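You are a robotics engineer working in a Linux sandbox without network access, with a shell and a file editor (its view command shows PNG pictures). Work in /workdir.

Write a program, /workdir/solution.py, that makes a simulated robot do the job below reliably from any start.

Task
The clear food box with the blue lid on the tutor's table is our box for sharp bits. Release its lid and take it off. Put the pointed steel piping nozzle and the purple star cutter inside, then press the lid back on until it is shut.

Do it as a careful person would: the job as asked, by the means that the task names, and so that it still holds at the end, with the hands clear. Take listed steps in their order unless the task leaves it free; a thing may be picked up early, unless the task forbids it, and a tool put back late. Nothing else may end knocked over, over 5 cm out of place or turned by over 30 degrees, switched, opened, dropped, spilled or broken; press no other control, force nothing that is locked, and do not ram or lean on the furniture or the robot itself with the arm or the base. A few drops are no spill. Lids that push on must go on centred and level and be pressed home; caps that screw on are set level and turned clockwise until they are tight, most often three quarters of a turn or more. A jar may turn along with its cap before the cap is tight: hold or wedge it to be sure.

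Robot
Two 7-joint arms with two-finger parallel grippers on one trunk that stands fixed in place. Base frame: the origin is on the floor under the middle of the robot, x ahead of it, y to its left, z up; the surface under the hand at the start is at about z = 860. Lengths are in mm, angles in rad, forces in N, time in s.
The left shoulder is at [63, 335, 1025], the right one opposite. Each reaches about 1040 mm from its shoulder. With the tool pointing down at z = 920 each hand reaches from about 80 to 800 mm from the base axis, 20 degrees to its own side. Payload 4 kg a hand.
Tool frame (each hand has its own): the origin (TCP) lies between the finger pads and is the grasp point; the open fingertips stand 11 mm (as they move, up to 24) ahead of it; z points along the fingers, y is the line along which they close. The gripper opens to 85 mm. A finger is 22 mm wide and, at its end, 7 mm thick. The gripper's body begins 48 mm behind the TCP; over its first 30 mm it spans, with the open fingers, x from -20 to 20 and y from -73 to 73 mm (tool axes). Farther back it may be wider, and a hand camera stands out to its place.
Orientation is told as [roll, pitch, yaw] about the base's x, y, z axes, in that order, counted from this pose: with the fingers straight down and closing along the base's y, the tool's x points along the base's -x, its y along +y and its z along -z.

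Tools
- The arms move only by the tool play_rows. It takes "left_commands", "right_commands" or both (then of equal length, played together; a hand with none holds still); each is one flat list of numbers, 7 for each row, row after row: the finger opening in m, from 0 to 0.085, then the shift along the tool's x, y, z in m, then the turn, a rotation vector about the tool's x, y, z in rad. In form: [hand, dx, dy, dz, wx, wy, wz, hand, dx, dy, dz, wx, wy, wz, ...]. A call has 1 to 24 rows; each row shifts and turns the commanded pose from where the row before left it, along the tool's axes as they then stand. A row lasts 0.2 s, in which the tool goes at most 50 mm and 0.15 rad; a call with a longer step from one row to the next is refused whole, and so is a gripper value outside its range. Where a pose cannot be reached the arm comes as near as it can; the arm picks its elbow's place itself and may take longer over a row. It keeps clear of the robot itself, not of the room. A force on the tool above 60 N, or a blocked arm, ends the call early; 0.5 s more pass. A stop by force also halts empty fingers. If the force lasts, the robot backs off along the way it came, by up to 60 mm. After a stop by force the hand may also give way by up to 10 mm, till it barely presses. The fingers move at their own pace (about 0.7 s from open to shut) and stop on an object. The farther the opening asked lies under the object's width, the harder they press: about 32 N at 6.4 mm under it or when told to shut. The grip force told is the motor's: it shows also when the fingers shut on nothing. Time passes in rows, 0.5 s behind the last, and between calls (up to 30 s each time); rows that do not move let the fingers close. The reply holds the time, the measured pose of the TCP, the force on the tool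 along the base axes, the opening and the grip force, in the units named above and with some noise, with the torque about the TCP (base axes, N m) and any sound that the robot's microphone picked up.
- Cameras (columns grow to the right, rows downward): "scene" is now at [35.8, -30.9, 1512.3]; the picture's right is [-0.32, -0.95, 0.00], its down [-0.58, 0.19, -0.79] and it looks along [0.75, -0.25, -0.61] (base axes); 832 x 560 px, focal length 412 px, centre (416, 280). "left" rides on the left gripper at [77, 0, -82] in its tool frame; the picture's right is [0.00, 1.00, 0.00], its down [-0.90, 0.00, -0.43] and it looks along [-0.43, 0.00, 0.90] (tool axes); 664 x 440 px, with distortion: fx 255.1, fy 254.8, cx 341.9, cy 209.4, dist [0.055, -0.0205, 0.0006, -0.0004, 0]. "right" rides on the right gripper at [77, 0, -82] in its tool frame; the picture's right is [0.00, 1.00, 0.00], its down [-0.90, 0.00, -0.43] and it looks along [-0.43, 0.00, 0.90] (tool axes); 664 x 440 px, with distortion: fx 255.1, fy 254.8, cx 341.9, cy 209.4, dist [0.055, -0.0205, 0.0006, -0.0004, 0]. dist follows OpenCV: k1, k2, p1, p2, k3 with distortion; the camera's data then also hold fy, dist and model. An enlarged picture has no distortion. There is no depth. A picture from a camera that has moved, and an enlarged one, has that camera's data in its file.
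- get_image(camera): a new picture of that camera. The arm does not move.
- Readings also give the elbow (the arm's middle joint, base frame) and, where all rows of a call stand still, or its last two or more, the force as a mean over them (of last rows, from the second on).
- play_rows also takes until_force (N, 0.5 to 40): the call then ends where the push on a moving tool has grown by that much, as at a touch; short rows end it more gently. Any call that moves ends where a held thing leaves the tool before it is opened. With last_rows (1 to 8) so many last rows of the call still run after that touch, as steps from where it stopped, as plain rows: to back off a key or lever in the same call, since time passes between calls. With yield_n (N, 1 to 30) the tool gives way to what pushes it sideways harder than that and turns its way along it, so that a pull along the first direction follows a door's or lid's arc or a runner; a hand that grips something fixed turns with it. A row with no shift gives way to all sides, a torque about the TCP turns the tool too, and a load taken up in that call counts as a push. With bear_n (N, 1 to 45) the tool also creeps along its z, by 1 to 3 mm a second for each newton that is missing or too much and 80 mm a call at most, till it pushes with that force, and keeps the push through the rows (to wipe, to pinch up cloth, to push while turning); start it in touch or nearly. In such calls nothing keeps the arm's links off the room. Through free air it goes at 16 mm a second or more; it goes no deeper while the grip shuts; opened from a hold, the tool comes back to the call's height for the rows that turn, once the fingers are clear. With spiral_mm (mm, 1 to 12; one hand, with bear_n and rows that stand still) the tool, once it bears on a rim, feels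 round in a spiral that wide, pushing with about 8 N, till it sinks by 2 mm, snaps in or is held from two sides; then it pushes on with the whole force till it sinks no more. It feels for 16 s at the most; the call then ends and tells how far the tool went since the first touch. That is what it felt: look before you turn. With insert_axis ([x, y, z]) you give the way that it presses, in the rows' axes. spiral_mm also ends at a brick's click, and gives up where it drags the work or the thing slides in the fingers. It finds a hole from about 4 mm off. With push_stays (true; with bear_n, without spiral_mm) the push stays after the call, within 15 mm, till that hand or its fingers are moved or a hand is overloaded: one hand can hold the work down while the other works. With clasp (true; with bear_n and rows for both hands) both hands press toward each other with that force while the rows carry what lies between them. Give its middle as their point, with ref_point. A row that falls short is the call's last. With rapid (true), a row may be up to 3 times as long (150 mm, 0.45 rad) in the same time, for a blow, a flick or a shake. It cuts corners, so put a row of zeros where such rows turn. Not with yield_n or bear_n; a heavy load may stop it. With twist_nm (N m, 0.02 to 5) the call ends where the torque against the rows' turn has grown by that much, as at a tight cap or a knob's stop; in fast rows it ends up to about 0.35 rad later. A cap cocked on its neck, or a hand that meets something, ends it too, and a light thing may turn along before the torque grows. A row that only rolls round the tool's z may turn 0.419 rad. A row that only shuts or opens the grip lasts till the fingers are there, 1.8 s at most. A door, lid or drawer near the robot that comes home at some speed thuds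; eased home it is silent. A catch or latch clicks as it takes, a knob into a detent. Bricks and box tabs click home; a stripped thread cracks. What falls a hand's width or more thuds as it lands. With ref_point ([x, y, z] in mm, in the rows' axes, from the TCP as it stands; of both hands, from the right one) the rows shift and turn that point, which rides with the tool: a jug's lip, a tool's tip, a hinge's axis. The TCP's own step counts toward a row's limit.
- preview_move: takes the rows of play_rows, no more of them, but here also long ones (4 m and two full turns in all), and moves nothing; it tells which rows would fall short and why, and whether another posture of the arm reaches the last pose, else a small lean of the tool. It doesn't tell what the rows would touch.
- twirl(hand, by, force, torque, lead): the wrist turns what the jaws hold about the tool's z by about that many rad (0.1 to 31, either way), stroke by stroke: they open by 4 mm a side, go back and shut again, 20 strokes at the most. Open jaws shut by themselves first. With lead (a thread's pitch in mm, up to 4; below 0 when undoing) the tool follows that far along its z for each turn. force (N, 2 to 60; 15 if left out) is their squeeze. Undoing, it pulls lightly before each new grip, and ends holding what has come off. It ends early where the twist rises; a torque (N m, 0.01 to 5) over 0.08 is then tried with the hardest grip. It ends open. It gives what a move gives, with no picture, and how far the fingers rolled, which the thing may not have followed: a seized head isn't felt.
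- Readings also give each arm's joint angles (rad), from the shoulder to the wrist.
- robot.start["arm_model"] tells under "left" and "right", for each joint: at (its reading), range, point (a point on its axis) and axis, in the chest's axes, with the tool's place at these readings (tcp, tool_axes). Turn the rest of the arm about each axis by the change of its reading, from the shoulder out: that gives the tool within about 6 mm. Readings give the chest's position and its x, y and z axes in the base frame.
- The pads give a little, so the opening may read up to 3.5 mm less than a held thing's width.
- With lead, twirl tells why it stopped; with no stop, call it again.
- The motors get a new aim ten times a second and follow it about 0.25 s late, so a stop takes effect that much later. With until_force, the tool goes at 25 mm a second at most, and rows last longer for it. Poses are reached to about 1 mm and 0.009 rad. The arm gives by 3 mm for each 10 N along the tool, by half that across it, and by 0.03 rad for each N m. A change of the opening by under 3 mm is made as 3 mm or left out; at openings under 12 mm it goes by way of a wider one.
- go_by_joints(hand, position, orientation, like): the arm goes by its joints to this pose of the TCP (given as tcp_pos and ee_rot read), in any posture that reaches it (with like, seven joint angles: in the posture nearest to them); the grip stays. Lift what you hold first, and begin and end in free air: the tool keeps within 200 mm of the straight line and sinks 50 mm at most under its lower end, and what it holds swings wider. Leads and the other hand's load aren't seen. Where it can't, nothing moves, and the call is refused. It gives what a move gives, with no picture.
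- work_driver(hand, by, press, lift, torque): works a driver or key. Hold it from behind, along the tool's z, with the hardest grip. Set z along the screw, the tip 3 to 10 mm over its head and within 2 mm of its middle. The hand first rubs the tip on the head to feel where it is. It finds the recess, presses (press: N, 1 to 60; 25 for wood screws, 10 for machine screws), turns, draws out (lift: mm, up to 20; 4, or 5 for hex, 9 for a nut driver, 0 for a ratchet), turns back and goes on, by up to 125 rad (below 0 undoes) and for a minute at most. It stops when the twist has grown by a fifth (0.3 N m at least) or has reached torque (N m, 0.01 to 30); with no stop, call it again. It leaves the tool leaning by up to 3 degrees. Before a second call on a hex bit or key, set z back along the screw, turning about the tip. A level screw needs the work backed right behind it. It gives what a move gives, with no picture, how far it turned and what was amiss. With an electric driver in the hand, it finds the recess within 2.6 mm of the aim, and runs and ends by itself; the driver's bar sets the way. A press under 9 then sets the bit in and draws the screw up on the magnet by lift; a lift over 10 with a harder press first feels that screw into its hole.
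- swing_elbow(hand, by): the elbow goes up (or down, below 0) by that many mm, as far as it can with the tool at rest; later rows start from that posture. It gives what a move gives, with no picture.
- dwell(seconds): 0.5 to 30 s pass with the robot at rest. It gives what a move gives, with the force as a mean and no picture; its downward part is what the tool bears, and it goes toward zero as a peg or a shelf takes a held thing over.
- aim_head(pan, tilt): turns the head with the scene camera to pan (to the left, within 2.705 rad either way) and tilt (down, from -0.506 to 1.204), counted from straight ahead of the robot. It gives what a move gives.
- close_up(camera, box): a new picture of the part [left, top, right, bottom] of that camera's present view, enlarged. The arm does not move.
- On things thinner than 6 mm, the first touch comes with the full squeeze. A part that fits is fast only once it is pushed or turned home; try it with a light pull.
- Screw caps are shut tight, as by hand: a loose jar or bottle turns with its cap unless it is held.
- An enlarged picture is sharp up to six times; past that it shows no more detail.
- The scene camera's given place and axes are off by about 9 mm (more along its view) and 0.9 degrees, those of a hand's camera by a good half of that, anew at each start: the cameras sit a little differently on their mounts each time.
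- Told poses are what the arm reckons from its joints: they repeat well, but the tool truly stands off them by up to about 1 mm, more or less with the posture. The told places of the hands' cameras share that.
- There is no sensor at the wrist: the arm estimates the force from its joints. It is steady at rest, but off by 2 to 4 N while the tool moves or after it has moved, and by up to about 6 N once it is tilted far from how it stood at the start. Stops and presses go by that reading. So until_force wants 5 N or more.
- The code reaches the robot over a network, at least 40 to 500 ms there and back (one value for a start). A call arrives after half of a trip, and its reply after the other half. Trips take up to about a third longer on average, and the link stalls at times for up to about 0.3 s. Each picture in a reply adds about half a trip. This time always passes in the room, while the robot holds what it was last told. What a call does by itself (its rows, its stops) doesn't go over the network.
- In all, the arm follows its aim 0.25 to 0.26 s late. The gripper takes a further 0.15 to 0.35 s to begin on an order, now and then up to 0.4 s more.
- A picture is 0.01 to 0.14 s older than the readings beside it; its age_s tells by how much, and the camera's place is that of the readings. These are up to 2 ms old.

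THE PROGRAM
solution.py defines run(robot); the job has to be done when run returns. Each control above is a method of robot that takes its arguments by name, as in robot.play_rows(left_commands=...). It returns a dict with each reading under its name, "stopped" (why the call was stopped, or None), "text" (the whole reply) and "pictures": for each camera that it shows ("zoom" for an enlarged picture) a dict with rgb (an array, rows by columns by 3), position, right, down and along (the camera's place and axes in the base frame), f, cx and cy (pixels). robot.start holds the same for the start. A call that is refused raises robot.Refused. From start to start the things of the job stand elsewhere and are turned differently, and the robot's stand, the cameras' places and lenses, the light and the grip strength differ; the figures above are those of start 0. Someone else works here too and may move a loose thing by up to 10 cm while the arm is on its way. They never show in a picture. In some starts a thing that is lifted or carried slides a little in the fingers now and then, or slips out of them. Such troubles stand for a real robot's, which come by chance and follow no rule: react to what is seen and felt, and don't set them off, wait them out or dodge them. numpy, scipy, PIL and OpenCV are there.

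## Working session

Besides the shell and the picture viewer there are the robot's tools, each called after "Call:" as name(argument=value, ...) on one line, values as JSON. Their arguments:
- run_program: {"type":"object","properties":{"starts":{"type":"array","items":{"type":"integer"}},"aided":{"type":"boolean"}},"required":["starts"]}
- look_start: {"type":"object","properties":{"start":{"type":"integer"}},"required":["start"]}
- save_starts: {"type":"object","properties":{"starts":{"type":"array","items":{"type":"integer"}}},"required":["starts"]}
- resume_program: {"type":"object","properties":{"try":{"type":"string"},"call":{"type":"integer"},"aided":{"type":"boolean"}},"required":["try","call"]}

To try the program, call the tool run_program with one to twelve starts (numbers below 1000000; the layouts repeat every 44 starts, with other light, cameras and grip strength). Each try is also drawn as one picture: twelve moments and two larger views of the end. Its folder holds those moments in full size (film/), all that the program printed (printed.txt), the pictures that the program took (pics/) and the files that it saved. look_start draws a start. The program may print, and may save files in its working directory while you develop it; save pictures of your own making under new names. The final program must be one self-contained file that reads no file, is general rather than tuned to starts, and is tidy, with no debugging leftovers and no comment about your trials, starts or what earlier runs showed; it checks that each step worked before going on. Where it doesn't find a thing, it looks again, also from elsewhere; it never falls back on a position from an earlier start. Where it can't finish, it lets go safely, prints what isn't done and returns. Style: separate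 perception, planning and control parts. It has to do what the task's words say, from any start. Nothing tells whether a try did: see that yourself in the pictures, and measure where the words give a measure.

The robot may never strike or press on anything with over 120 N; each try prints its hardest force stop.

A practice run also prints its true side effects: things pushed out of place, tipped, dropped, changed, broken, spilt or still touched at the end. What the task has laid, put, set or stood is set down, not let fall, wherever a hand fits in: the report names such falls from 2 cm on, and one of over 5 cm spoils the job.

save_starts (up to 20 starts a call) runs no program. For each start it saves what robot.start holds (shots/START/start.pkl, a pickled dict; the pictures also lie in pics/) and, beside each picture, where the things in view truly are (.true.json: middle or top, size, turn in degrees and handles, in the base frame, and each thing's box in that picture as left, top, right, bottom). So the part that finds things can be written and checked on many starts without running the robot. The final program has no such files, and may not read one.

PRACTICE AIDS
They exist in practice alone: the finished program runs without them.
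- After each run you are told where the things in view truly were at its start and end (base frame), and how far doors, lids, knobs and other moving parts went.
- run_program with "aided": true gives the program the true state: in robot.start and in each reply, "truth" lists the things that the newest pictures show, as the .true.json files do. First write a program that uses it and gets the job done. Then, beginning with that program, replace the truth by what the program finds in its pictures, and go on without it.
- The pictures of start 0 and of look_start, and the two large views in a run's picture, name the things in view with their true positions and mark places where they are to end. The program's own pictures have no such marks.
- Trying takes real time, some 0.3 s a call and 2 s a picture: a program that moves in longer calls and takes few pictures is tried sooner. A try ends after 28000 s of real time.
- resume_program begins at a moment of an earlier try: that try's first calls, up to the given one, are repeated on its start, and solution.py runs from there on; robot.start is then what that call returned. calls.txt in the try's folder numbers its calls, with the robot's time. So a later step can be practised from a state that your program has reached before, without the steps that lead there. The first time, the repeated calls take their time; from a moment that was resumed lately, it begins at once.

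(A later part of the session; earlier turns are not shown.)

```bash
cd /workdir; ls; wc -l src/*.py; cat build.sh; ls runs | tail -20
```

```text
__pycache__
build.sh
dev
lg
pics
py
runs
shots
solution.py
src
src_bak_039
src_bak_045
src_bak_050
src_bak_052
src_bak_053
src_bak_056
src_bak_063
start0
   249 src/a_geometry.py
   640 src/b_perception.py
   649 src/c_planning.py
   119 src/d_control.py
   534 src/e_job.py
  2191 total
#!/bin/bash
cd /workdir
cat src/[a-z]_*.py > solution.py
[ "$1" = final ] || cat dev/debug.py "$@" >> solution.py
python -m py_compile solution.py
063_start2011
064_start2008
065_start2008
066_start2000
066_start2002
066_start2003
066_start2005
066_start2006
066_start2008
066_start31022
066_start456789
067_start2008
068_start2000
068_start2002
068_start2005
068_start2006
068_start2008
068_start2009
068_start2010
068_start31022
```

```bash
cd /workdir; cat src/e_job.py
```

```text
# =====================================================================================
# The job
# =====================================================================================

ATTEMPTS = 30
AHEAD = upright(570, 0, TABLE_Z)  # The search for the table starts here.
DEAD_ENDS = (ValueError, IndexError, cv2.error)  # Raised by a fit or a choice that has nothing to go on.


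class Job:
    """Looks at the table, does the step that is due, and repeats that until the box is shut."""

    def __init__(self, robot):
        self.body = Body(robot)
        self.scene = Scene(table=AHEAD)
        self.eyes = Eyes(self.body, self.scene)
        self.tracker = Tracker(self.body, self.eyes, self.scene)
        self.planner = Planner(robot.start, self.body.posture)
        self.begun = []

    def undone(self):
        """What is still to do, in words."""
        steps = [f'the {name} is not in the box' for name in SHARP_BITS if name not in self.scene.boxed]
        return steps + ['the lid is not shut'] * (not self.tracker.lid_shut)

    def work(self):
        for attempt in range(ATTEMPTS):
            self.begun = []
            try:
                self.stow()
                if self.tracker.unmeasured:
                    self.measure_cameras(OUTLOOKS[attempt % len(OUTLOOKS)])
                self.survey()
                if not self.undone():
                    return
                self.next_step()
            except (Trouble, *DEAD_ENDS) as trouble:
                print(f'Trouble: {trouble}.')
                self.planner.shunned += self.begun[-1:]
                self.let_go()

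    def next_step(self):
        """Do what is due, going by how things now stand."""
        scene = self.scene
        loose = [name for name in SHARP_BITS if name not in scene.boxed]
        if self.tracker.lid_shut or loose and lid_is_seated(scene.lid):
            self.open_box()
        elif over_box(scene, scene.lid) and not loose:
            self.press_lid()
        elif not lid_is_parked(scene) or any(lid_covers(scene, name) for name in loose):
            self.park_lid()
        elif loose:
            self.put_in(loose[0])
        else:
            self.put_lid_on()

    # ---------------------------------------------------------------------------------
    # Getting about

    def travel(self, hand, goal, other_arm=None):
        """Bring the empty hand to a posture."""
        stops = self.planner.way(hand, goal, self.body.openings[hand], self.scene, other_arm)
        if stops is None:
            raise Trouble(f'there is no free way for the {hand} arm')
        for stop in stops:
            now = self.body.posture(hand)
            for posture in np.linspace(now, stop, int(np.abs(stop - now)[:6].max() / 1.2) + 2)[1:]:
                self.body.swing(hand, self.planner.arms[hand].forward(posture[None])[0][0], posture)

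    def stow(self, hands=HANDS, other_arm=None):
        """Take the arms out to the sides, clear of the table and of the head's view."""
        for hand in hands:
            if np.abs(self.body.posture(hand) - STOWED).max() > 0.15:
                self.travel(hand, STOWED, other_arm)

    def begin(self, plan, other_arm=None):
        """Go to the first pose of a plan, with the other arm out of the way unless it is at work."""
        if plan is None:
            raise Trouble('no hand has a free route')
        self.begun.append(plan.poses[0])
        if other_arm is None:
            self.stow([other_hand(plan.hand)])
        self.body.jaws(plan.hand, plan.opening)
        self.travel(plan.hand, plan.postures[0], other_arm)
        return plan

    def approach(self, name, make_plan, leeways=(10,), other_arm=None):
        """Go to a thing and look at it. Returns the plan, set right by what the hand's camera sees.

        Each look, the second from close by, has to agree with the one before within its leeway:
        the thing may be on the move. Looks that keep disagreeing a little are given more slack.
        """
        for slack in (1, 1, 2, 3):
            planned, tipped = getattr(self.scene, name), self.scene.tipped
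            plan = self.begin(make_plan(), other_arm)
            poses, self.tracker.icing_rays = plan.poses.copy(), []
            for look, leeway in enumerate(leeways):
                expected = getattr(self.scene, name)
                if look:
                    self.body.move(plan.hand, poses[look], STEADY)
                if not self.tracker.locate(name, self.eyes.look(plan.hand)):
                    raise Trouble(f'the {plan.hand} hand does not see the {name}')
                distance, angle = apart(expected, getattr(self.scene, name))
                if distance > slack * leeway or angle > 0.2 or tipped != self.scene.tipped:
                    self.body.move(plan.hand, plan.poses[0])
                    break
                poses[:4] = getattr(self.scene, name) @ inverse(planned) @ plan.poses[:4]
            else:
                return replace(plan, poses=poses)
        raise Trouble(f'the {name} does not stay in its place')

    def draw_back(self, plan):
        """Leave a thing the way the hand came to it."""
        for tool, pace in zip(plan.poses[1::-1], (SLOW, STEADY)):
            self.body.move(plan.hand, shift(*plan.slide) @ tool, pace)

    def let_go(self):
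        """Set down whatever is held, and draw the hands back from the table."""
        for hand in sorted(HANDS, key=self.body.gap):
            try:
                if self.body.holds(hand):
                    self.body.feel(hand, raised(self.body.tool(hand), -150), SLOW)
                    self.body.jaws(hand, min(self.body.gap(hand) + 8, WIDE_OPEN))
                tool = self.body.tool(hand)
                if tool[2, 3] < TABLE_Z + 110:
                    self.body.move(hand, tool @ shift(z=-65), SLOW)
                    self.body.move(hand, raised(self.body.tool(hand), 30), STEADY)
            except Trouble as trouble:
                print(f'Trouble while letting go: {trouble}.')

    # ---------------------------------------------------------------------------------
    # Looking

    def look_for_table(self):
        for pan in (0, 0.2, -0.2):
            self.body.call('aim_head', pan=pan, tilt=0.88)
            table = find_table(self.eyes.look('scene'), self.scene.table)
            if table is not None:
                self.scene.table = table
                return
        raise Trouble('the table is not seen')

    def measure_cameras(self, outlook):
        """Find out how each camera sits on its mount, with the shut lid as the mark."""
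        self.look_for_table()
        self.survey(('lid',))
        for hand in HANDS:
            if hand in self.tracker.unmeasured:
                self.tracker.measure_hand_camera(hand, self.sight_lid_all_round(hand, outlook))
        self.stow()
        self.tracker.measure_head_camera(self.eyes.lid(self.eyes.look('scene'), LID_SHUT_Z, ANYHOW))
        self.look_for_table()

    def sight_lid_all_round(self, hand, outlook):
        """Look at the shut lid from far and near, with the hand rolled either way."""
        stances = [(150, -1.1), (150, 1.1), (75, 1.1), (75, -1.1)]
        plan = self.planner.views(self.scene, self.scene.lid[:3, 3] + 10 * UP, stances, [hand], outlook)
        sightings = []
        for tool in self.begin(plan).poses[:len(stances)]:
            self.body.move(hand, tool)
            sightings.append(self.eyes.lid(self.eyes.look(hand), LID_SHUT_Z, ANYHOW))
        return sightings

    def survey(self, names=('lid', 'box', *SHARP_BITS)):
        """Look from the head for everything that matters; what is not seen, the hands look for."""
        scene, view = self.scene, self.eyes.look('scene')
        self.tracker.locate_bystanders(view)
        missing = []
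        for name in names:
            covered = name == 'box' and (self.tracker.lid_shut or not lid_is_parked(scene))
            if not (covered or name in scene.boxed or self.tracker.locate(name, view)):
                missing.append(name)
        for name in missing:
            if not lid_covers(scene, name):
                self.search(name)

    def search(self, name):
        """Look for a thing with the hands' cameras: where it was last seen, then all over the table."""
        last = getattr(self.scene, name)
        places = apply(self.scene.table, cuboid([200, 40, -120], [0, 280, -280], [0]))
        looks = [(last[:3, 3], outlook) for outlook in OUTLOOKS[:2] if last is not None]
        looks += [(place, outlook) for outlook in OUTLOOKS[:2] for place in places]
        if not any(self.look_for(name, place, 190, HANDS, outlook) for place, outlook in looks):
            raise Trouble(f'the {name} is not to be found')

    def look_for(self, name, place, distance, hands, outlook):
        """Point a hand's camera at a place. Returns whether it sees the thing."""
        plan = self.planner.views(self.scene, place, [(distance, 0)], hands, outlook)
        return plan is not None and self.tracker.locate(name, self.eyes.look(self.begin(plan).hand))

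    # ---------------------------------------------------------------------------------
    # The lid

    def open_box(self):
        """One hand holds the box down while the other lifts the lid's edge until it lets go."""
        body, planner, scene = self.body, self.planner, self.scene
        if planner.opening(scene) is None:
            self.make_room()
            return
        hold = self.approach('lid', lambda: (planner.opening(scene) or [None])[0], (10, 6))
        holder, lifter = hold.hand, other_hand(hold.hand)
        self.hold_box(hold)
        width, holding_arm = body.gap(holder), planner.arm_balls(holder, body.posture(holder))

        pinch = self.approach('lid', lambda: planner.pinch(scene, lifter, holding_arm), other_arm=holding_arm)
        self.pinch_lid(pinch)
        lid = self.pop_lid(lifter, pinch.grip)
        if abs(body.gap(holder) - width) > 3:
            raise Trouble('the box has slipped from the hand that holds it')

        # The lid would jam on a box that cannot give way while it is unhooked.
        body.jaws(holder, WIDE_OPEN)
        lifted = self.unhook_lid(lifter, lid, pinch.grip)
        body.grip(holder, width, 6)
        if body.feel(lifter, lifted, SLOW, 10.0):
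            raise Trouble('the lid has not come off')

        body.jaws(holder, WIDE_OPEN)
        self.draw_back(hold)
        self.stow([holder], planner.arm_balls(lifter, body.posture(lifter)))
        self.lay_lid_down(lifter, pinch.grip)

    def hold_box(self, plan):
        self.body.move(plan.hand, plan.poses[1], STEADY, exactly=True)
        self.body.move(plan.hand, plan.poses[2], SLOW)
        self.body.grip(plan.hand, 76, 6)

    def pinch_lid(self, plan):
        """Pinch the edge of the lid on the box; deeper in if the lower finger misses the skirt."""
        body, hand, inwards = self.body, plan.hand, (plan.poses[2] @ inverse(plan.grip))[:3, 1]
        for deeper in (1, 4):
            beside, pinching = shift(*(deeper * inwards)) @ plan.poses[1:3]
            body.move(hand, beside, STEADY, exactly=True)
            body.move(hand, pinching, SLOW)
            body.jaws(hand, 0)
            if abs(body.gap(hand) - 21) < 4:
                return
            body.jaws(hand, 40)
        raise Trouble('the fingers miss the edge of the lid')

    def pop_lid(self, hand, grip):
        """Pull the pinched edge up little by little until the lid pops. Returns where it rests."""
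        body = self.body
        shut = body.tool(hand) @ inverse(grip)
        for _ in range(6):
            if self.tracker.lid_shut:
                body.move(hand, raised(body.tool(hand), 2.5), CREEPING)
        if self.tracker.lid_shut:
            raise Trouble('the lid has not let go')
        return raised(shut, LID_RESTING_Z - LID_SHUT_Z)

    def unhook_lid(self, hand, lid, grip):
        """Tip the pinched lid and draw it back from the rim. Returns the pose to lift it to."""
        tipped, drawn_back, lifted = unhooking(lid) @ grip
        self.body.move(hand, tipped, SLOW)
        self.body.move(hand, drawn_back, SLOW)
        return lifted

    def make_room(self):
        """Set aside a sharp bit that is in the way of the hands that open the box."""
        for names in (['nozzle'], ['star'], SHARP_BITS):
            plans = self.planner.opening(replace(self.scene, **dict.fromkeys(names)))
            if plans:
                hands = np.vstack([swept(plan.poses[None], hand_balls(WIDE_OPEN))[0][0] for plan in plans])
                self.set_aside(min(names, key=lambda name: apart(getattr(self.scene, name), self.scene.box)[0]),
                               keep_free=hands)
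                return
        self.slide(self.planner.opening)

    def poise_over_lid(self, plan):
        self.body.jaws(plan.hand, 0)
        self.body.move(plan.hand, plan.poses[1], STEADY)

    def touch_lid(self, plan):
        self.poise_over_lid(plan)
        if not self.body.feel(plan.hand, raised(plan.poses[2], -12)):
            raise Trouble('the fingertips do not feel the lid')

    def slide(self, route):
        """Slide the lid or the box over the table, so that a route that is wanted becomes possible."""
        body, scene, closed = self.body, self.scene, over_box(self.scene, self.scene.lid)
        name = 'lid' if not closed and self.planner.slide(scene, 'lid', route) else 'box'
        plan = self.approach('lid' if closed else name, lambda: self.planner.slide(scene, name, route))
        if name == 'lid':
            self.touch_lid(plan)
            body.drag(plan.hand, plan.slide)
        else:
            self.hold_box(plan)
            body.move(plan.hand, raised(shift(*plan.slide) @ plan.poses[2], 1), SLOW)
            body.jaws(plan.hand, WIDE_OPEN)
        scene.slide(name, plan.slide)
        self.draw_back(plan)

    def prepare_route(self, name):
        """No route takes a thing to the box: lay it down in a better place, or slide the lid or the box."""
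        planner = self.planner
        if not planner.halfway(self.scene, name):
            self.slide(lambda scene: planner.to_box(scene, name) or planner.halfway(scene, name))
        elif name == 'lid':
            self.park_lid(near=self.scene.box)
        else:
            self.set_aside(name, near=self.scene.box)

    def take_lid(self, make_plan):
        """Slide one finger under the loose lid's skirt, pinch the edge and lift it."""
        body, parked = self.body, lid_is_parked(self.scene)
        plan = self.approach('lid', make_plan, (10,) if parked else (15, 10))
        hand, under = plan.hand, under_skirt(self.scene.lid, plan.poses[2])
        beside = plan.poses[1] @ inverse(plan.poses[2]) @ under
        body.move(hand, raised(beside, 2), STEADY, exactly=True)
        body.move(hand, raised(beside, -2), CREEPING)
        body.move(hand, under, CREEPING)
        body.grip(hand, 21, 4)
        lifted = raised(body.tool(hand), 12)
        if not lid_is_parked(self.scene):
            lifted = self.unhook_lid(hand, body.tool(hand) @ inverse(plan.grip), plan.grip)
        body.move(hand, lifted, SLOW)
        return plan

    def park_lid(self, **wishes):
        """Bring the loose lid to a free place on the table."""
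        parking = partial(self.planner.aside, name='lid', **wishes)
        if lid_leans(self.scene):
            self.slide(lid_is_parked)
        elif parking(self.scene) is None:
            self.slide(parking)
        else:
            plan = self.take_lid(lambda: parking(self.scene))
            self.lay_lid_down(plan.hand, plan.grip, **wishes)

    def route_from_here(self, route, name, hand, held):
        """A route for a thing as it sits in the fingers, or None."""
        setattr(self.scene, name, self.body.tool(hand) @ inverse(held))
        return route(self.scene, name, [hand], held)

    def lay_lid_down(self, hand, grip, **wishes):
        """Set the lid down level; if it hangs too far for that, with its far edge first."""
        body, parking = self.body, partial(self.planner.aside, **wishes)
        plan = self.route_from_here(parking, 'lid', hand, self.tracker.lid_in_hand(hand, grip))
        if plan is None:
            body.move(hand, raised(body.tool(hand), 30), STEADY)
            plan = self.route_from_here(parking, 'lid', hand, grip)
            if plan is None:
                raise Trouble('there is no free route for the lid')
            plan.poses[3:5] = raised(plan.poses[3:5], 30)
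        self.carry(plan)
        self.release_lid(hand, plan.poses[5], plan.spot)

    def release_lid(self, hand, down, spot):
        """Lower the lid until it touches the table, with the tool at about down, and let go of it."""
        body = self.body
        if not body.feel(hand, raised(down, 12), SLOW, 8.0):
            body.feel(hand, raised(down, -1))
        body.jaws(hand, LID_JAWS, step_of(lid_jaws_shift(body.tool(hand))))
        self.leave_lid(hand, spot)

    def leave_lid(self, hand, spot):
        """Draw the lower finger out from under the lid's skirt."""
        self.scene.lid = spot
        self.body.move(hand, spot @ shift(y=-20, z=1) @ inverse(spot) @ self.body.tool(hand), 2 * CREEPING)
        self.body.move(hand, self.body.tool(hand) @ shift(z=-75), STEADY)

    def put_lid_on(self):
        """Take a close look at the rim, then fetch the lid and set it on."""
        scene, closing = self.scene, partial(self.planner.to_box, self.scene, 'lid')
        plan = closing()
        if plan is None:
            self.prepare_route('lid')
            return
        rim = scene.box[:3, 3] + RIM_Z * UP
        if not any(self.look_for('box', rim, 100, [hand], outlook)
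                   for hand in (plan.hand, other_hand(plan.hand)) for outlook in OUTLOOKS):
            raise Trouble('the open box is not seen')
        plan = self.take_lid(lambda: closing([plan.hand]) or closing())
        held = self.tracker.lid_in_hand(plan.hand, plan.grip)
        if apart(held, plan.grip)[1] > 0.12:
            self.release_lid(plan.hand, raised(self.body.tool(plan.hand), -12), scene.lid)
            raise Trouble('the lid has slid in the fingers')
        brought = self.bring_lid(plan.hand, held)
        if not (brought and self.hook_lid(brought)):
            self.lay_lid_down(plan.hand, plan.grip)
            raise Trouble('the lid has not gone onto the box')

    def bring_lid(self, hand, held):
        """Carry the lid over the box, by a new route whenever it slides in the fingers.

        Returns the last plan with the grip as it now is, or None if there is no route.
        """
        for _ in range(3):
            plan = self.route_from_here(self.planner.to_box, 'lid', hand, held)
            if plan is None:
                break
            self.carry(plan)
            held = self.tracker.lid_in_hand(hand, held)
            if apart(held, plan.grip)[1] < 0.06:
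                return replace(plan, grip=held)
        return None

    def hook_lid(self, plan):
        """Lower the lid's near edge in front of the rim and seat it. Returns whether it went down."""
        body, hand, held = self.body, plan.hand, plan.grip
        for aside in (0, 2.5, -2.5):
            seat = plan.spot @ shift(x=aside)
            over, hooked = hooking(seat)
            body.move(hand, raised(over, -10) @ held, SLOW, exactly=True)
            body.feel(hand, hooked @ held)
            held = self.tracker.lid_in_hand(hand, held)
            if held_up(body.tool(hand) @ inverse(held), hooked) < 3.5:
                return self.seat_lid(hand, seat, held)
            body.move(hand, raised(body.tool(hand), 15), SLOW)
        return False

    def seat_lid(self, hand, seat, held):
        """Lower the hooked lid's far edge, anew while it is seen to ride on the rim. Returns whether it is down."""
        body, pushed = self.body, np.zeros(3)
        for side in (1, -1, 1):
            stages = seating(shift(*pushed) @ seat, side)
            body.trace(hand, stages @ held, CREEPING)
            held = self.tracker.lid_in_hand(hand, held)
            lid = body.tool(hand) @ inverse(held)
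            self.scene.box = levelled(lid, 0)
            if held_up(lid, stages[-1]) < 3:
                self.settle_lid(hand, levelled(lid, LID_RESTING_Z), held, pushed)
                return True
            pushed = (stages[-1] - seat)[:3, 3] * [1, 1, 0]
        body.move(hand, self.unhook_lid(hand, lid, held), SLOW)
        return False

    def settle_lid(self, hand, seat, held, pushed):
        """Draw the box back by the lid as far as further tries have pushed it, and let go."""
        body, seat = self.body, shift(*-pushed) @ seat
        body.move(hand, raised(seat, 1) @ held, 2 * CREEPING)
        body.feel(hand, raised(seat, -0.5) @ held)
        self.scene.box = levelled(seat, 0)
        body.jaws(hand, LID_JAWS)
        self.leave_lid(hand, levelled(body.tool(hand) @ inverse(held), LID_RESTING_Z))

    def press_lid(self):
        """Press the seated lid's middle with shut fingers until it snaps home. A lid that does not comes off."""
        body, scene = self.body, self.scene
        plan = self.approach('lid', lambda: self.planner.press(scene))
        if lid_is_seated(scene.lid):
            self.poise_over_lid(plan)
            body.press(plan.hand, 34.0)
            self.draw_back(plan)
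            if self.tracker.lid_shut:
                return
            body.jaws(plan.hand, WIDE_OPEN)
            self.tracker.locate('lid', self.eyes.look(plan.hand))
        if lid_is_seated(scene.lid):
            self.open_box()
        else:
            self.park_lid()

    # ---------------------------------------------------------------------------------
    # The sharp bits

    def take(self, name, make_plan):
        """Grip a sharp bit from above. Returns the plan that takes it on."""
        body = self.body
        plan = self.approach(name, make_plan, (10, 4))
        body.move(plan.hand, plan.poses[1], SLOW)
        body.feel(plan.hand, plan.poses[2], SLOW, 8.0)
        body.grip(plan.hand, grips_for(name, self.scene).width, 6)
        return plan

    def carry(self, plan):
        """Lift what the hand holds and bring it over its spot."""
        for tool in plan.poses[3:5]:
            self.body.move(plan.hand, tool, STEADY)
            if not self.body.holds(plan.hand):
                raise Trouble(f'the {plan.hand} hand lost what it held')

    def set_down(self, name, plan, floor):
        """Lower a thing until it touches, let go of it and draw back. Returns False if it touches too soon."""
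        body, hand = self.body, plan.hand
        down = raised(plan.poses[5], TABLE_Z + floor - plan.spot[2, 3])
        body.move(hand, plan.poses[4], SLOW, exactly=True)
        if not body.feel(hand, raised(down, 12), SLOW):
            body.feel(hand, raised(down, -1.5))
        if body.tool(hand)[2, 3] - down[2, 3] > 30:
            body.move(hand, plan.poses[4], SLOW)
            return False
        body.jaws(hand, body.gap(hand) + 6)
        body.move(hand, plan.poses[6], SLOW)
        setattr(self.scene, name, levelled(plan.spot, floor))
        return True

    def set_aside(self, name, **wishes):
        plan = self.take(name, lambda: self.planner.aside(self.scene, name, **wishes))
        self.carry(plan)
        if not self.set_down(name, plan, 0):
            raise Trouble(f'something is in the way under the {name}')

    def put_in(self, name):
        """Put a sharp bit into the box and see that it is there."""
        scene, planner = self.scene, self.planner
        if over_box(scene, getattr(scene, name), 12):
            self.search(name)
            if over_box(scene, getattr(scene, name)):
                scene.boxed |= {name}
                return
        if planner.to_box(scene, name) is None:
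            self.prepare_route(name)
            return
        plan = self.take(name, lambda: planner.to_box(scene, name))
        self.bring_into_box(name, plan)
        self.tracker.check_boxed(name, self.eyes.look(plan.hand))

    def bring_into_box(self, name, plan):
        """Carry a sharp bit over the box and set it down there, by a new route if the box has moved."""
        scene = self.scene
        for _ in range(3):
            planned = scene.box
            self.carry(plan)
            if not self.tracker.locate('box', self.eyes.look(plan.hand)):
                self.tracker.locate('box', self.eyes.look('scene'))
            moved = scene.box @ inverse(planned)
            set_right = replace(plan, poses=moved @ plan.poses, spot=moved @ plan.spot)
            if apart(planned, scene.box)[0] < 10 and self.set_down(name, set_right, BOX_FLOOR_Z):
                return
            plan = self.route_from_here(self.planner.to_box, name, plan.hand, plan.grip)
            if plan is None:
                raise Trouble(f'there is no free route for the {name}')
        raise Trouble(f'the {name} does not go into the box')


def run(robot):
    job = Job(robot)
    job.work()
    undone = job.undone()
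    print('Not done: ' + ', '.join(undone) + '.' if undone else 'Done: both sharp bits are in the shut box.')
```

```bash
cd /workdir; cat src/a_geometry.py; cat src/d_control.py
```

```text
"""Open the clear food box, put the piping nozzle and the star cutter in, and shut it again.

Lengths are in mm, angles in rad, and poses are 4 x 4 matrices in the base frame. The parts are:
geometry, perception, planning, control, and the job that ties them together.
"""
import itertools
import re
from dataclasses import dataclass, replace
from functools import partial

import cv2
import numpy as np
from scipy.optimize import least_squares
from scipy.spatial.transform import Rotation

# =====================================================================================
# Geometry
# =====================================================================================

HANDS = ('left', 'right')
SHARP_BITS = ('nozzle', 'star')
TABLE_Z = 860.0
UP = np.array([0.0, 0.0, 1.0])
FINGERS_DOWN = np.diag([-1.0, 1.0, -1.0])


class Trouble(Exception):
    """A step could not be done."""


def other_hand(hand):
    return HANDS[1 - HANDS.index(hand)]


def pose(position=(0, 0, 0), axes=None):
    T = np.eye(4)
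    T[:3, 3] = position
    if axes is not None:
        T[:3, :3] = axes
    return T


def turn(x=0.0, y=0.0, z=0.0):
    """The pose that only turns, by this rotation vector."""
    return pose(axes=Rotation.from_rotvec([x, y, z]).as_matrix())


def shift(x=0.0, y=0.0, z=0.0):
    return pose((x, y, z))


def nudge(step):
    """The pose of a shift and a rotation vector, given as six numbers."""
    return shift(*step[:3]) @ turn(*step[3:])


def step_of(T):
    return np.r_[T[:3, 3], Rotation.from_matrix(T[:3, :3]).as_rotvec()]


def inverse(T):
    return pose(-T[:3, :3].T @ T[:3, 3], T[:3, :3].T)


def apply(T, points):
    return points @ T[:3, :3].T + T[:3, 3]


def upright(x, y, z, yaw=0.0):
    return shift(x, y, z) @ turn(z=yaw)


def yaw_of(T):
    return np.arctan2(T[1, 0], T[0, 0])


def tilt_of(T):
    return np.arccos(np.clip(T[2, 2], -1, 1))


def apart(A, B):
    """Distance and angle between two poses."""
    step = step_of(inverse(A) @ B)
    return np.linalg.norm(step[:3]), np.linalg.norm(step[3:])


def levelled(T, z):
    """The level pose at the same place, z over the table."""
    return upright(*T[:2, 3], TABLE_Z + z, yaw_of(T))


def turned_like(T, other, symmetry):
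    """Of the poses in which a symmetric thing looks the same, the one nearest to another pose."""
    pitch = 2 * np.pi / symmetry
    return T @ turn(z=np.round(yaw_of(inverse(T) @ other) / pitch) * pitch)


def aim(heading, dip, roll=0.0):
    """Tool axes with the fingers pointing along a heading, dip under the horizontal.

    At roll 0 the fingers close horizontally and the camera rides on top.
    """
    along = np.array([np.cos(heading) * np.cos(dip), np.sin(heading) * np.cos(dip), -np.sin(dip)])
    closing = np.array([np.sin(heading), -np.cos(heading), 0.0])
    return pose(axes=np.column_stack([np.cross(closing, along), closing, along])) @ turn(z=roll)


def rounded_outline(half_length, half_width, radius, z, segments=6):
    """The corners of a rounded rectangle whose length lies along x."""
    points = []
    for quarter, (sx, sy) in enumerate([(1, 1), (-1, 1), (-1, -1), (1, -1)]):
        for angle in (quarter + np.linspace(0, 1, segments + 1)) * np.pi / 2:
            points.append([sx * (half_length - radius) + radius * np.cos(angle),
                           sy * (half_width - radius) + radius * np.sin(angle), z])
    return np.array(points)


def rounded_distance(points, half_length, half_width, radius):
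    """Signed distance in the plane from a rounded rectangle."""
    x = np.abs(points[..., 0]) - (half_length - radius)
    y = np.abs(points[..., 1]) - (half_width - radius)
    return np.hypot(np.maximum(x, 0), np.maximum(y, 0)) + np.minimum(np.maximum(x, y), 0) - radius


def cuboid(xs, ys, zs):
    return np.array(list(itertools.product(xs, ys, zs)), float)


def filled(xs, ys, zs, spacing):
    return cuboid(*(np.linspace(low, high, int(np.ceil((high - low) / spacing)) + 1)
                    for low, high in (xs, ys, zs)))


def stations(starts, ends, count):
    """Evenly spread poses from each start to each end, both included."""
    share = np.linspace(0, 1, count + 1)[:, None]
    turns = Rotation.from_matrix(starts[:, :3, :3].swapaxes(1, 2) @ ends[:, :3, :3]).as_rotvec()
    turned = Rotation.from_rotvec((turns[:, None] * share).reshape(-1, 3)).as_matrix()
    poses = np.repeat(starts[:, None], count + 1, 1)
    poses[..., :3, :3] = poses[..., :3, :3] @ turned.reshape(len(starts), -1, 3, 3)
    poses[..., :3, 3] += (ends - starts)[:, None, :3, 3] * share
    return poses


def raised(poses, by):
    poses = np.array(poses)
    poses[..., 2, 3] += by
    return poses


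def star_petals():
    spokes = np.arange(-3, 4)
    radius = (STAR_RADIUS - 0.9) * (1 - np.abs(spokes) / 6)
    angle = spokes * np.pi / 15
    flat = np.vstack([[0, 0], np.column_stack([radius * np.cos(angle), radius * np.sin(angle)])])
    petal = np.array([[x, y, z] for x, y in flat for z in (0, STAR_HEIGHT)])
    return [apply(turn(z=k * STAR_PITCH), petal) for k in range(5)]


# The things. Each has its origin under its middle; the lid's lies at its skirt's lower edge.
# A shape is a list of convex parts, each given by its corners.
TABLE_HALF = np.array([300.0, 500.0])
RIM_Z, BOX_FLOOR_Z = 61.0, 4.0
LID_SHUT_Z, LID_RESTING_Z, LID_PARKED_Z = 51.0, 53.0, 10.0
LID_HALF_WIDTH, LID_DISH_Z = 49.0, 13.0
STAR_RADIUS, STAR_HEIGHT, STAR_PITCH = 27.2, 20.0, 2 * np.pi / 5
ICING_Z, LYING_ICING_X, LYING_ICING_Z = 24.5, 15.0, 9.0
FLANGE, FLANGE_WIDTH, FLANGE_Z = (81.0, 45.0, 25.6), 6.5, 59.5

LID_SHAPE = [np.vstack([rounded_outline(84.8, 48.75, 29.4, z) for z in (0, 15.4)])]
LID_FLAPS = [cuboid([side * 83.3, side * 86.3], [-25, 25], [-LID_PARKED_Z, 10]) for side in (1, -1)]
STAR_SHAPE = star_petals()
ON_TWO_TIPS = pose((0, -STAR_HEIGHT / 2, 22), [[0, 1, 0], [0, 0, 1], [1, 0, 0]])
TIPPED_STAR_SHAPE = [apply(ON_TWO_TIPS, petal) for petal in STAR_SHAPE]
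CAKE_SHAPE = [np.vstack([rounded_outline(r, r, r, z) for z in (0, top)])
              for r, top in [(122, 12), (100, 185), (68, 262)]]


@dataclass
class Scene:
    """What is known of the table: the poses of the things, None while one is not found.

    tipped names the nozzle if it lies on its side, and the star if it stands on two of its tips.
    boxed names the sharp bits that are in the box.
    """
    table: np.ndarray = None
    box: np.ndarray = None
    lid: np.ndarray = None
    nozzle: np.ndarray = None
    star: np.ndarray = None
    cookie: np.ndarray = None
    cake: np.ndarray = None
    tipped: frozenset = frozenset()
    boxed: frozenset = frozenset()

    def slide(self, name, way):
        """Shift the lid or the box, with all that goes along."""
        for thing in moving_with(self, name):
            setattr(self, thing, shift(*way) @ getattr(self, thing))


def over_box(scene, T, margin=0.0):
    """Whether a thing's origin lies within the box's opening, seen from above."""
    return rounded_distance(apply(inverse(scene.box), T[:3, 3]), 75, 39, 20) < margin


def lid_is_parked(scene):
    return scene.lid[2, 3] < TABLE_Z + LID_PARKED_Z + 20 and tilt_of(scene.lid) < 0.14


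def lid_leans(scene):
    """Whether the lid stands on the table and leans against the box."""
    return tilt_of(scene.lid) > 0.14 and over_box(scene, scene.lid, 60) and not over_box(scene, scene.lid)


def over_lid(scene, T, margin=0.0):
    """Whether a thing's origin lies within the outline of the lid, which is off the box."""
    outside = rounded_distance(apply(inverse(scene.lid), T[:3, 3]), 85, 49, 29)
    return outside < margin and not over_box(scene, scene.lid)


def lid_covers(scene, name):
    """Whether the lid has come to lie on the table where a sharp bit was last seen."""
    bit = getattr(scene, name) if name in SHARP_BITS else None
    return bit is not None and bit[2, 3] < TABLE_Z + LID_PARKED_Z and over_lid(scene, bit, 10)


def moving_with(scene, name):
    """The things that go along when the lid or the box slides over the table."""
    if name == 'lid':
        return ['lid']
    known = [thing for thing in ('box', 'lid', *SHARP_BITS) if getattr(scene, thing) is not None]
    return [thing for thing in known if over_box(scene, getattr(scene, thing))]


def lid_is_seated(lid):
    """Whether the lid's skirt is down over the rim all round."""
    return tilt_of(lid) < 0.045 and abs(lid[2, 3] - TABLE_Z - LID_SHUT_Z) < 3.5


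def lid_is_aloft(lid):
    """Whether the lid lies so high and so flat that only the box can be under it."""
    return tilt_of(lid) < 0.2 and lid[2, 3] > TABLE_Z + LID_SHUT_Z - 10


def held_up(lid, meant):
    """By how much a corner of the lid stands higher than it is meant to."""
    corners = cuboid([-75, 75], [-46, 46], [0])
    return (apply(lid, corners) - apply(meant, corners))[:, 2].max()


# =====================================================================================
# Control
# =====================================================================================

BRISK, STEADY, SLOW, CREEPING = 30.0, 15.0, 5.0, 1.5  # mm in a row
ROWS_IN_A_CALL = 24


def steps_between(start, goal, pace):
    distance, angle = apart(start, goal)
    count = int(max(distance / pace, angle / min(0.12, pace / 100))) + 1
    poses = stations(start[None], goal[None], count)[0]
    return [step_of(inverse(here) @ there) for here, there in zip(poses, poses[1:])]


class Body:
    """Moves the robot, and keeps its latest readings and what it has heard."""

    def __init__(self, robot):
        self.robot, self.readings = robot, dict(robot.start)
        self.openings = dict.fromkeys(HANDS, WIDE_OPEN)
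        self.sounds = []

    def call(self, control, **arguments):
        try:
            reply = getattr(self.robot, control)(**arguments)
        except self.robot.Refused as refusal:
            raise Trouble(f'{control} was refused ({refusal})') from refusal
        self.readings.update(reply)
        self.sounds += re.findall(r'heard: (\w+)', reply['text'])
        return reply

    def tool(self, hand):
        axes = Rotation.from_euler('xyz', self.readings[hand + '_ee_rot']).as_matrix() @ FINGERS_DOWN
        return pose(self.readings[hand + '_tcp_pos'], axes)

    def posture(self, hand):
        return np.array(self.readings[hand + '_joint angles'], float)

    def gap(self, hand):
        return self.readings[hand + '_finger_gap']

    def holds(self, hand):
        return self.openings[hand] == 0 and self.gap(hand) > 1

    def play(self, hand, steps, **options):
        """Play steps of the tool. Returns why they were stopped, if they were."""
        for first in range(0, len(steps), ROWS_IN_A_CALL):
            rows = [[self.openings[hand] / 1000, *(step[:3] / 1000), *step[3:]]
                    for step in steps[first:first + ROWS_IN_A_CALL]]
            reply = self.call('play_rows', **{hand + '_commands': np.ravel(rows).tolist()}, **options)
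            if reply['stopped'] and 'left the tool' in reply['stopped']:
                self.openings[hand] = max(self.gap(hand), 15)
                raise Trouble(f'the {hand} hand lost what it held')
            if reply['stopped']:
                return reply['stopped']
        return None

    def move(self, hand, goal, pace=BRISK, exactly=False):
        """Go straight to a pose through free air."""
        for again in (False, True):
            stopped = self.play(hand, steps_between(self.tool(hand), goal, pace))
            if stopped:
                raise Trouble(f'the {hand} hand was stopped ({stopped})')
            distance, angle = apart(self.tool(hand), goal)
            if distance < 10 and angle < 0.06 and (again or not exactly):
                return
        raise Trouble(f'the {hand} hand fell short of its pose')

    def trace(self, hand, poses, pace):
        """Go through several poses without a halt."""
        stretches = map(partial(steps_between, pace=pace), [self.tool(hand), *poses], poses)
        stopped = self.play(hand, list(itertools.chain(*stretches)))
        if stopped:
            raise Trouble(f'the {hand} hand was stopped ({stopped})')

    def feel(self, hand, goal, pace=CREEPING, force=5.0):
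        """Go straight to a pose until something is touched. Returns whether something was.

        The force is only an estimate, so a touch counts once a second push gets no farther.
        """
        last = None
        while stopped := self.play(hand, steps_between(self.tool(hand), goal, pace), until_force=force):
            if 'blocked' in stopped or last is not None and apart(last, self.tool(hand))[0] < 2:
                return True
            last = self.tool(hand)
        return False

    def jaws(self, hand, opening, step=np.zeros(6)):
        """Set the fingers' opening, and meanwhile make one small step."""
        if opening != self.openings[hand] or step.any():
            self.openings[hand] = opening
            self.play(hand, [step, np.zeros(6)] if step.any() else [step])

    def grip(self, hand, width, leeway):
        """Shut the fingers on something of a known width."""
        self.jaws(hand, 0)
        if abs(self.gap(hand) - width) > leeway:
            raise Trouble(f'the {hand} fingers shut to {self.gap(hand):.0f} mm instead of {width:.0f}')

    def swing(self, hand, tool, posture):
        """Go by the joints to a pose, in a given posture."""
        angles = Rotation.from_matrix(tool[:3, :3] @ FINGERS_DOWN).as_euler('xyz')
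        reply = self.call('go_by_joints', hand=hand, position=tool[:3, 3].tolist(),
                          orientation=angles.tolist(), like=posture.tolist())
        if reply['stopped']:
            raise Trouble(f'the {hand} arm was stopped ({reply["stopped"]})')

    def press(self, hand, force):
        """Push straight down until the push has grown to a force."""
        tool = self.tool(hand)
        self.play(hand, steps_between(tool, raised(tool, -64), 2.7), until_force=force)

    def drag(self, hand, way):
        """Go a level way while bearing down on what the fingertips touch."""
        tool = self.tool(hand)
        self.play(hand, [np.zeros(6)] * 3 + steps_between(tool, shift(*way) @ tool, 6.0), bear_n=10.0)
```

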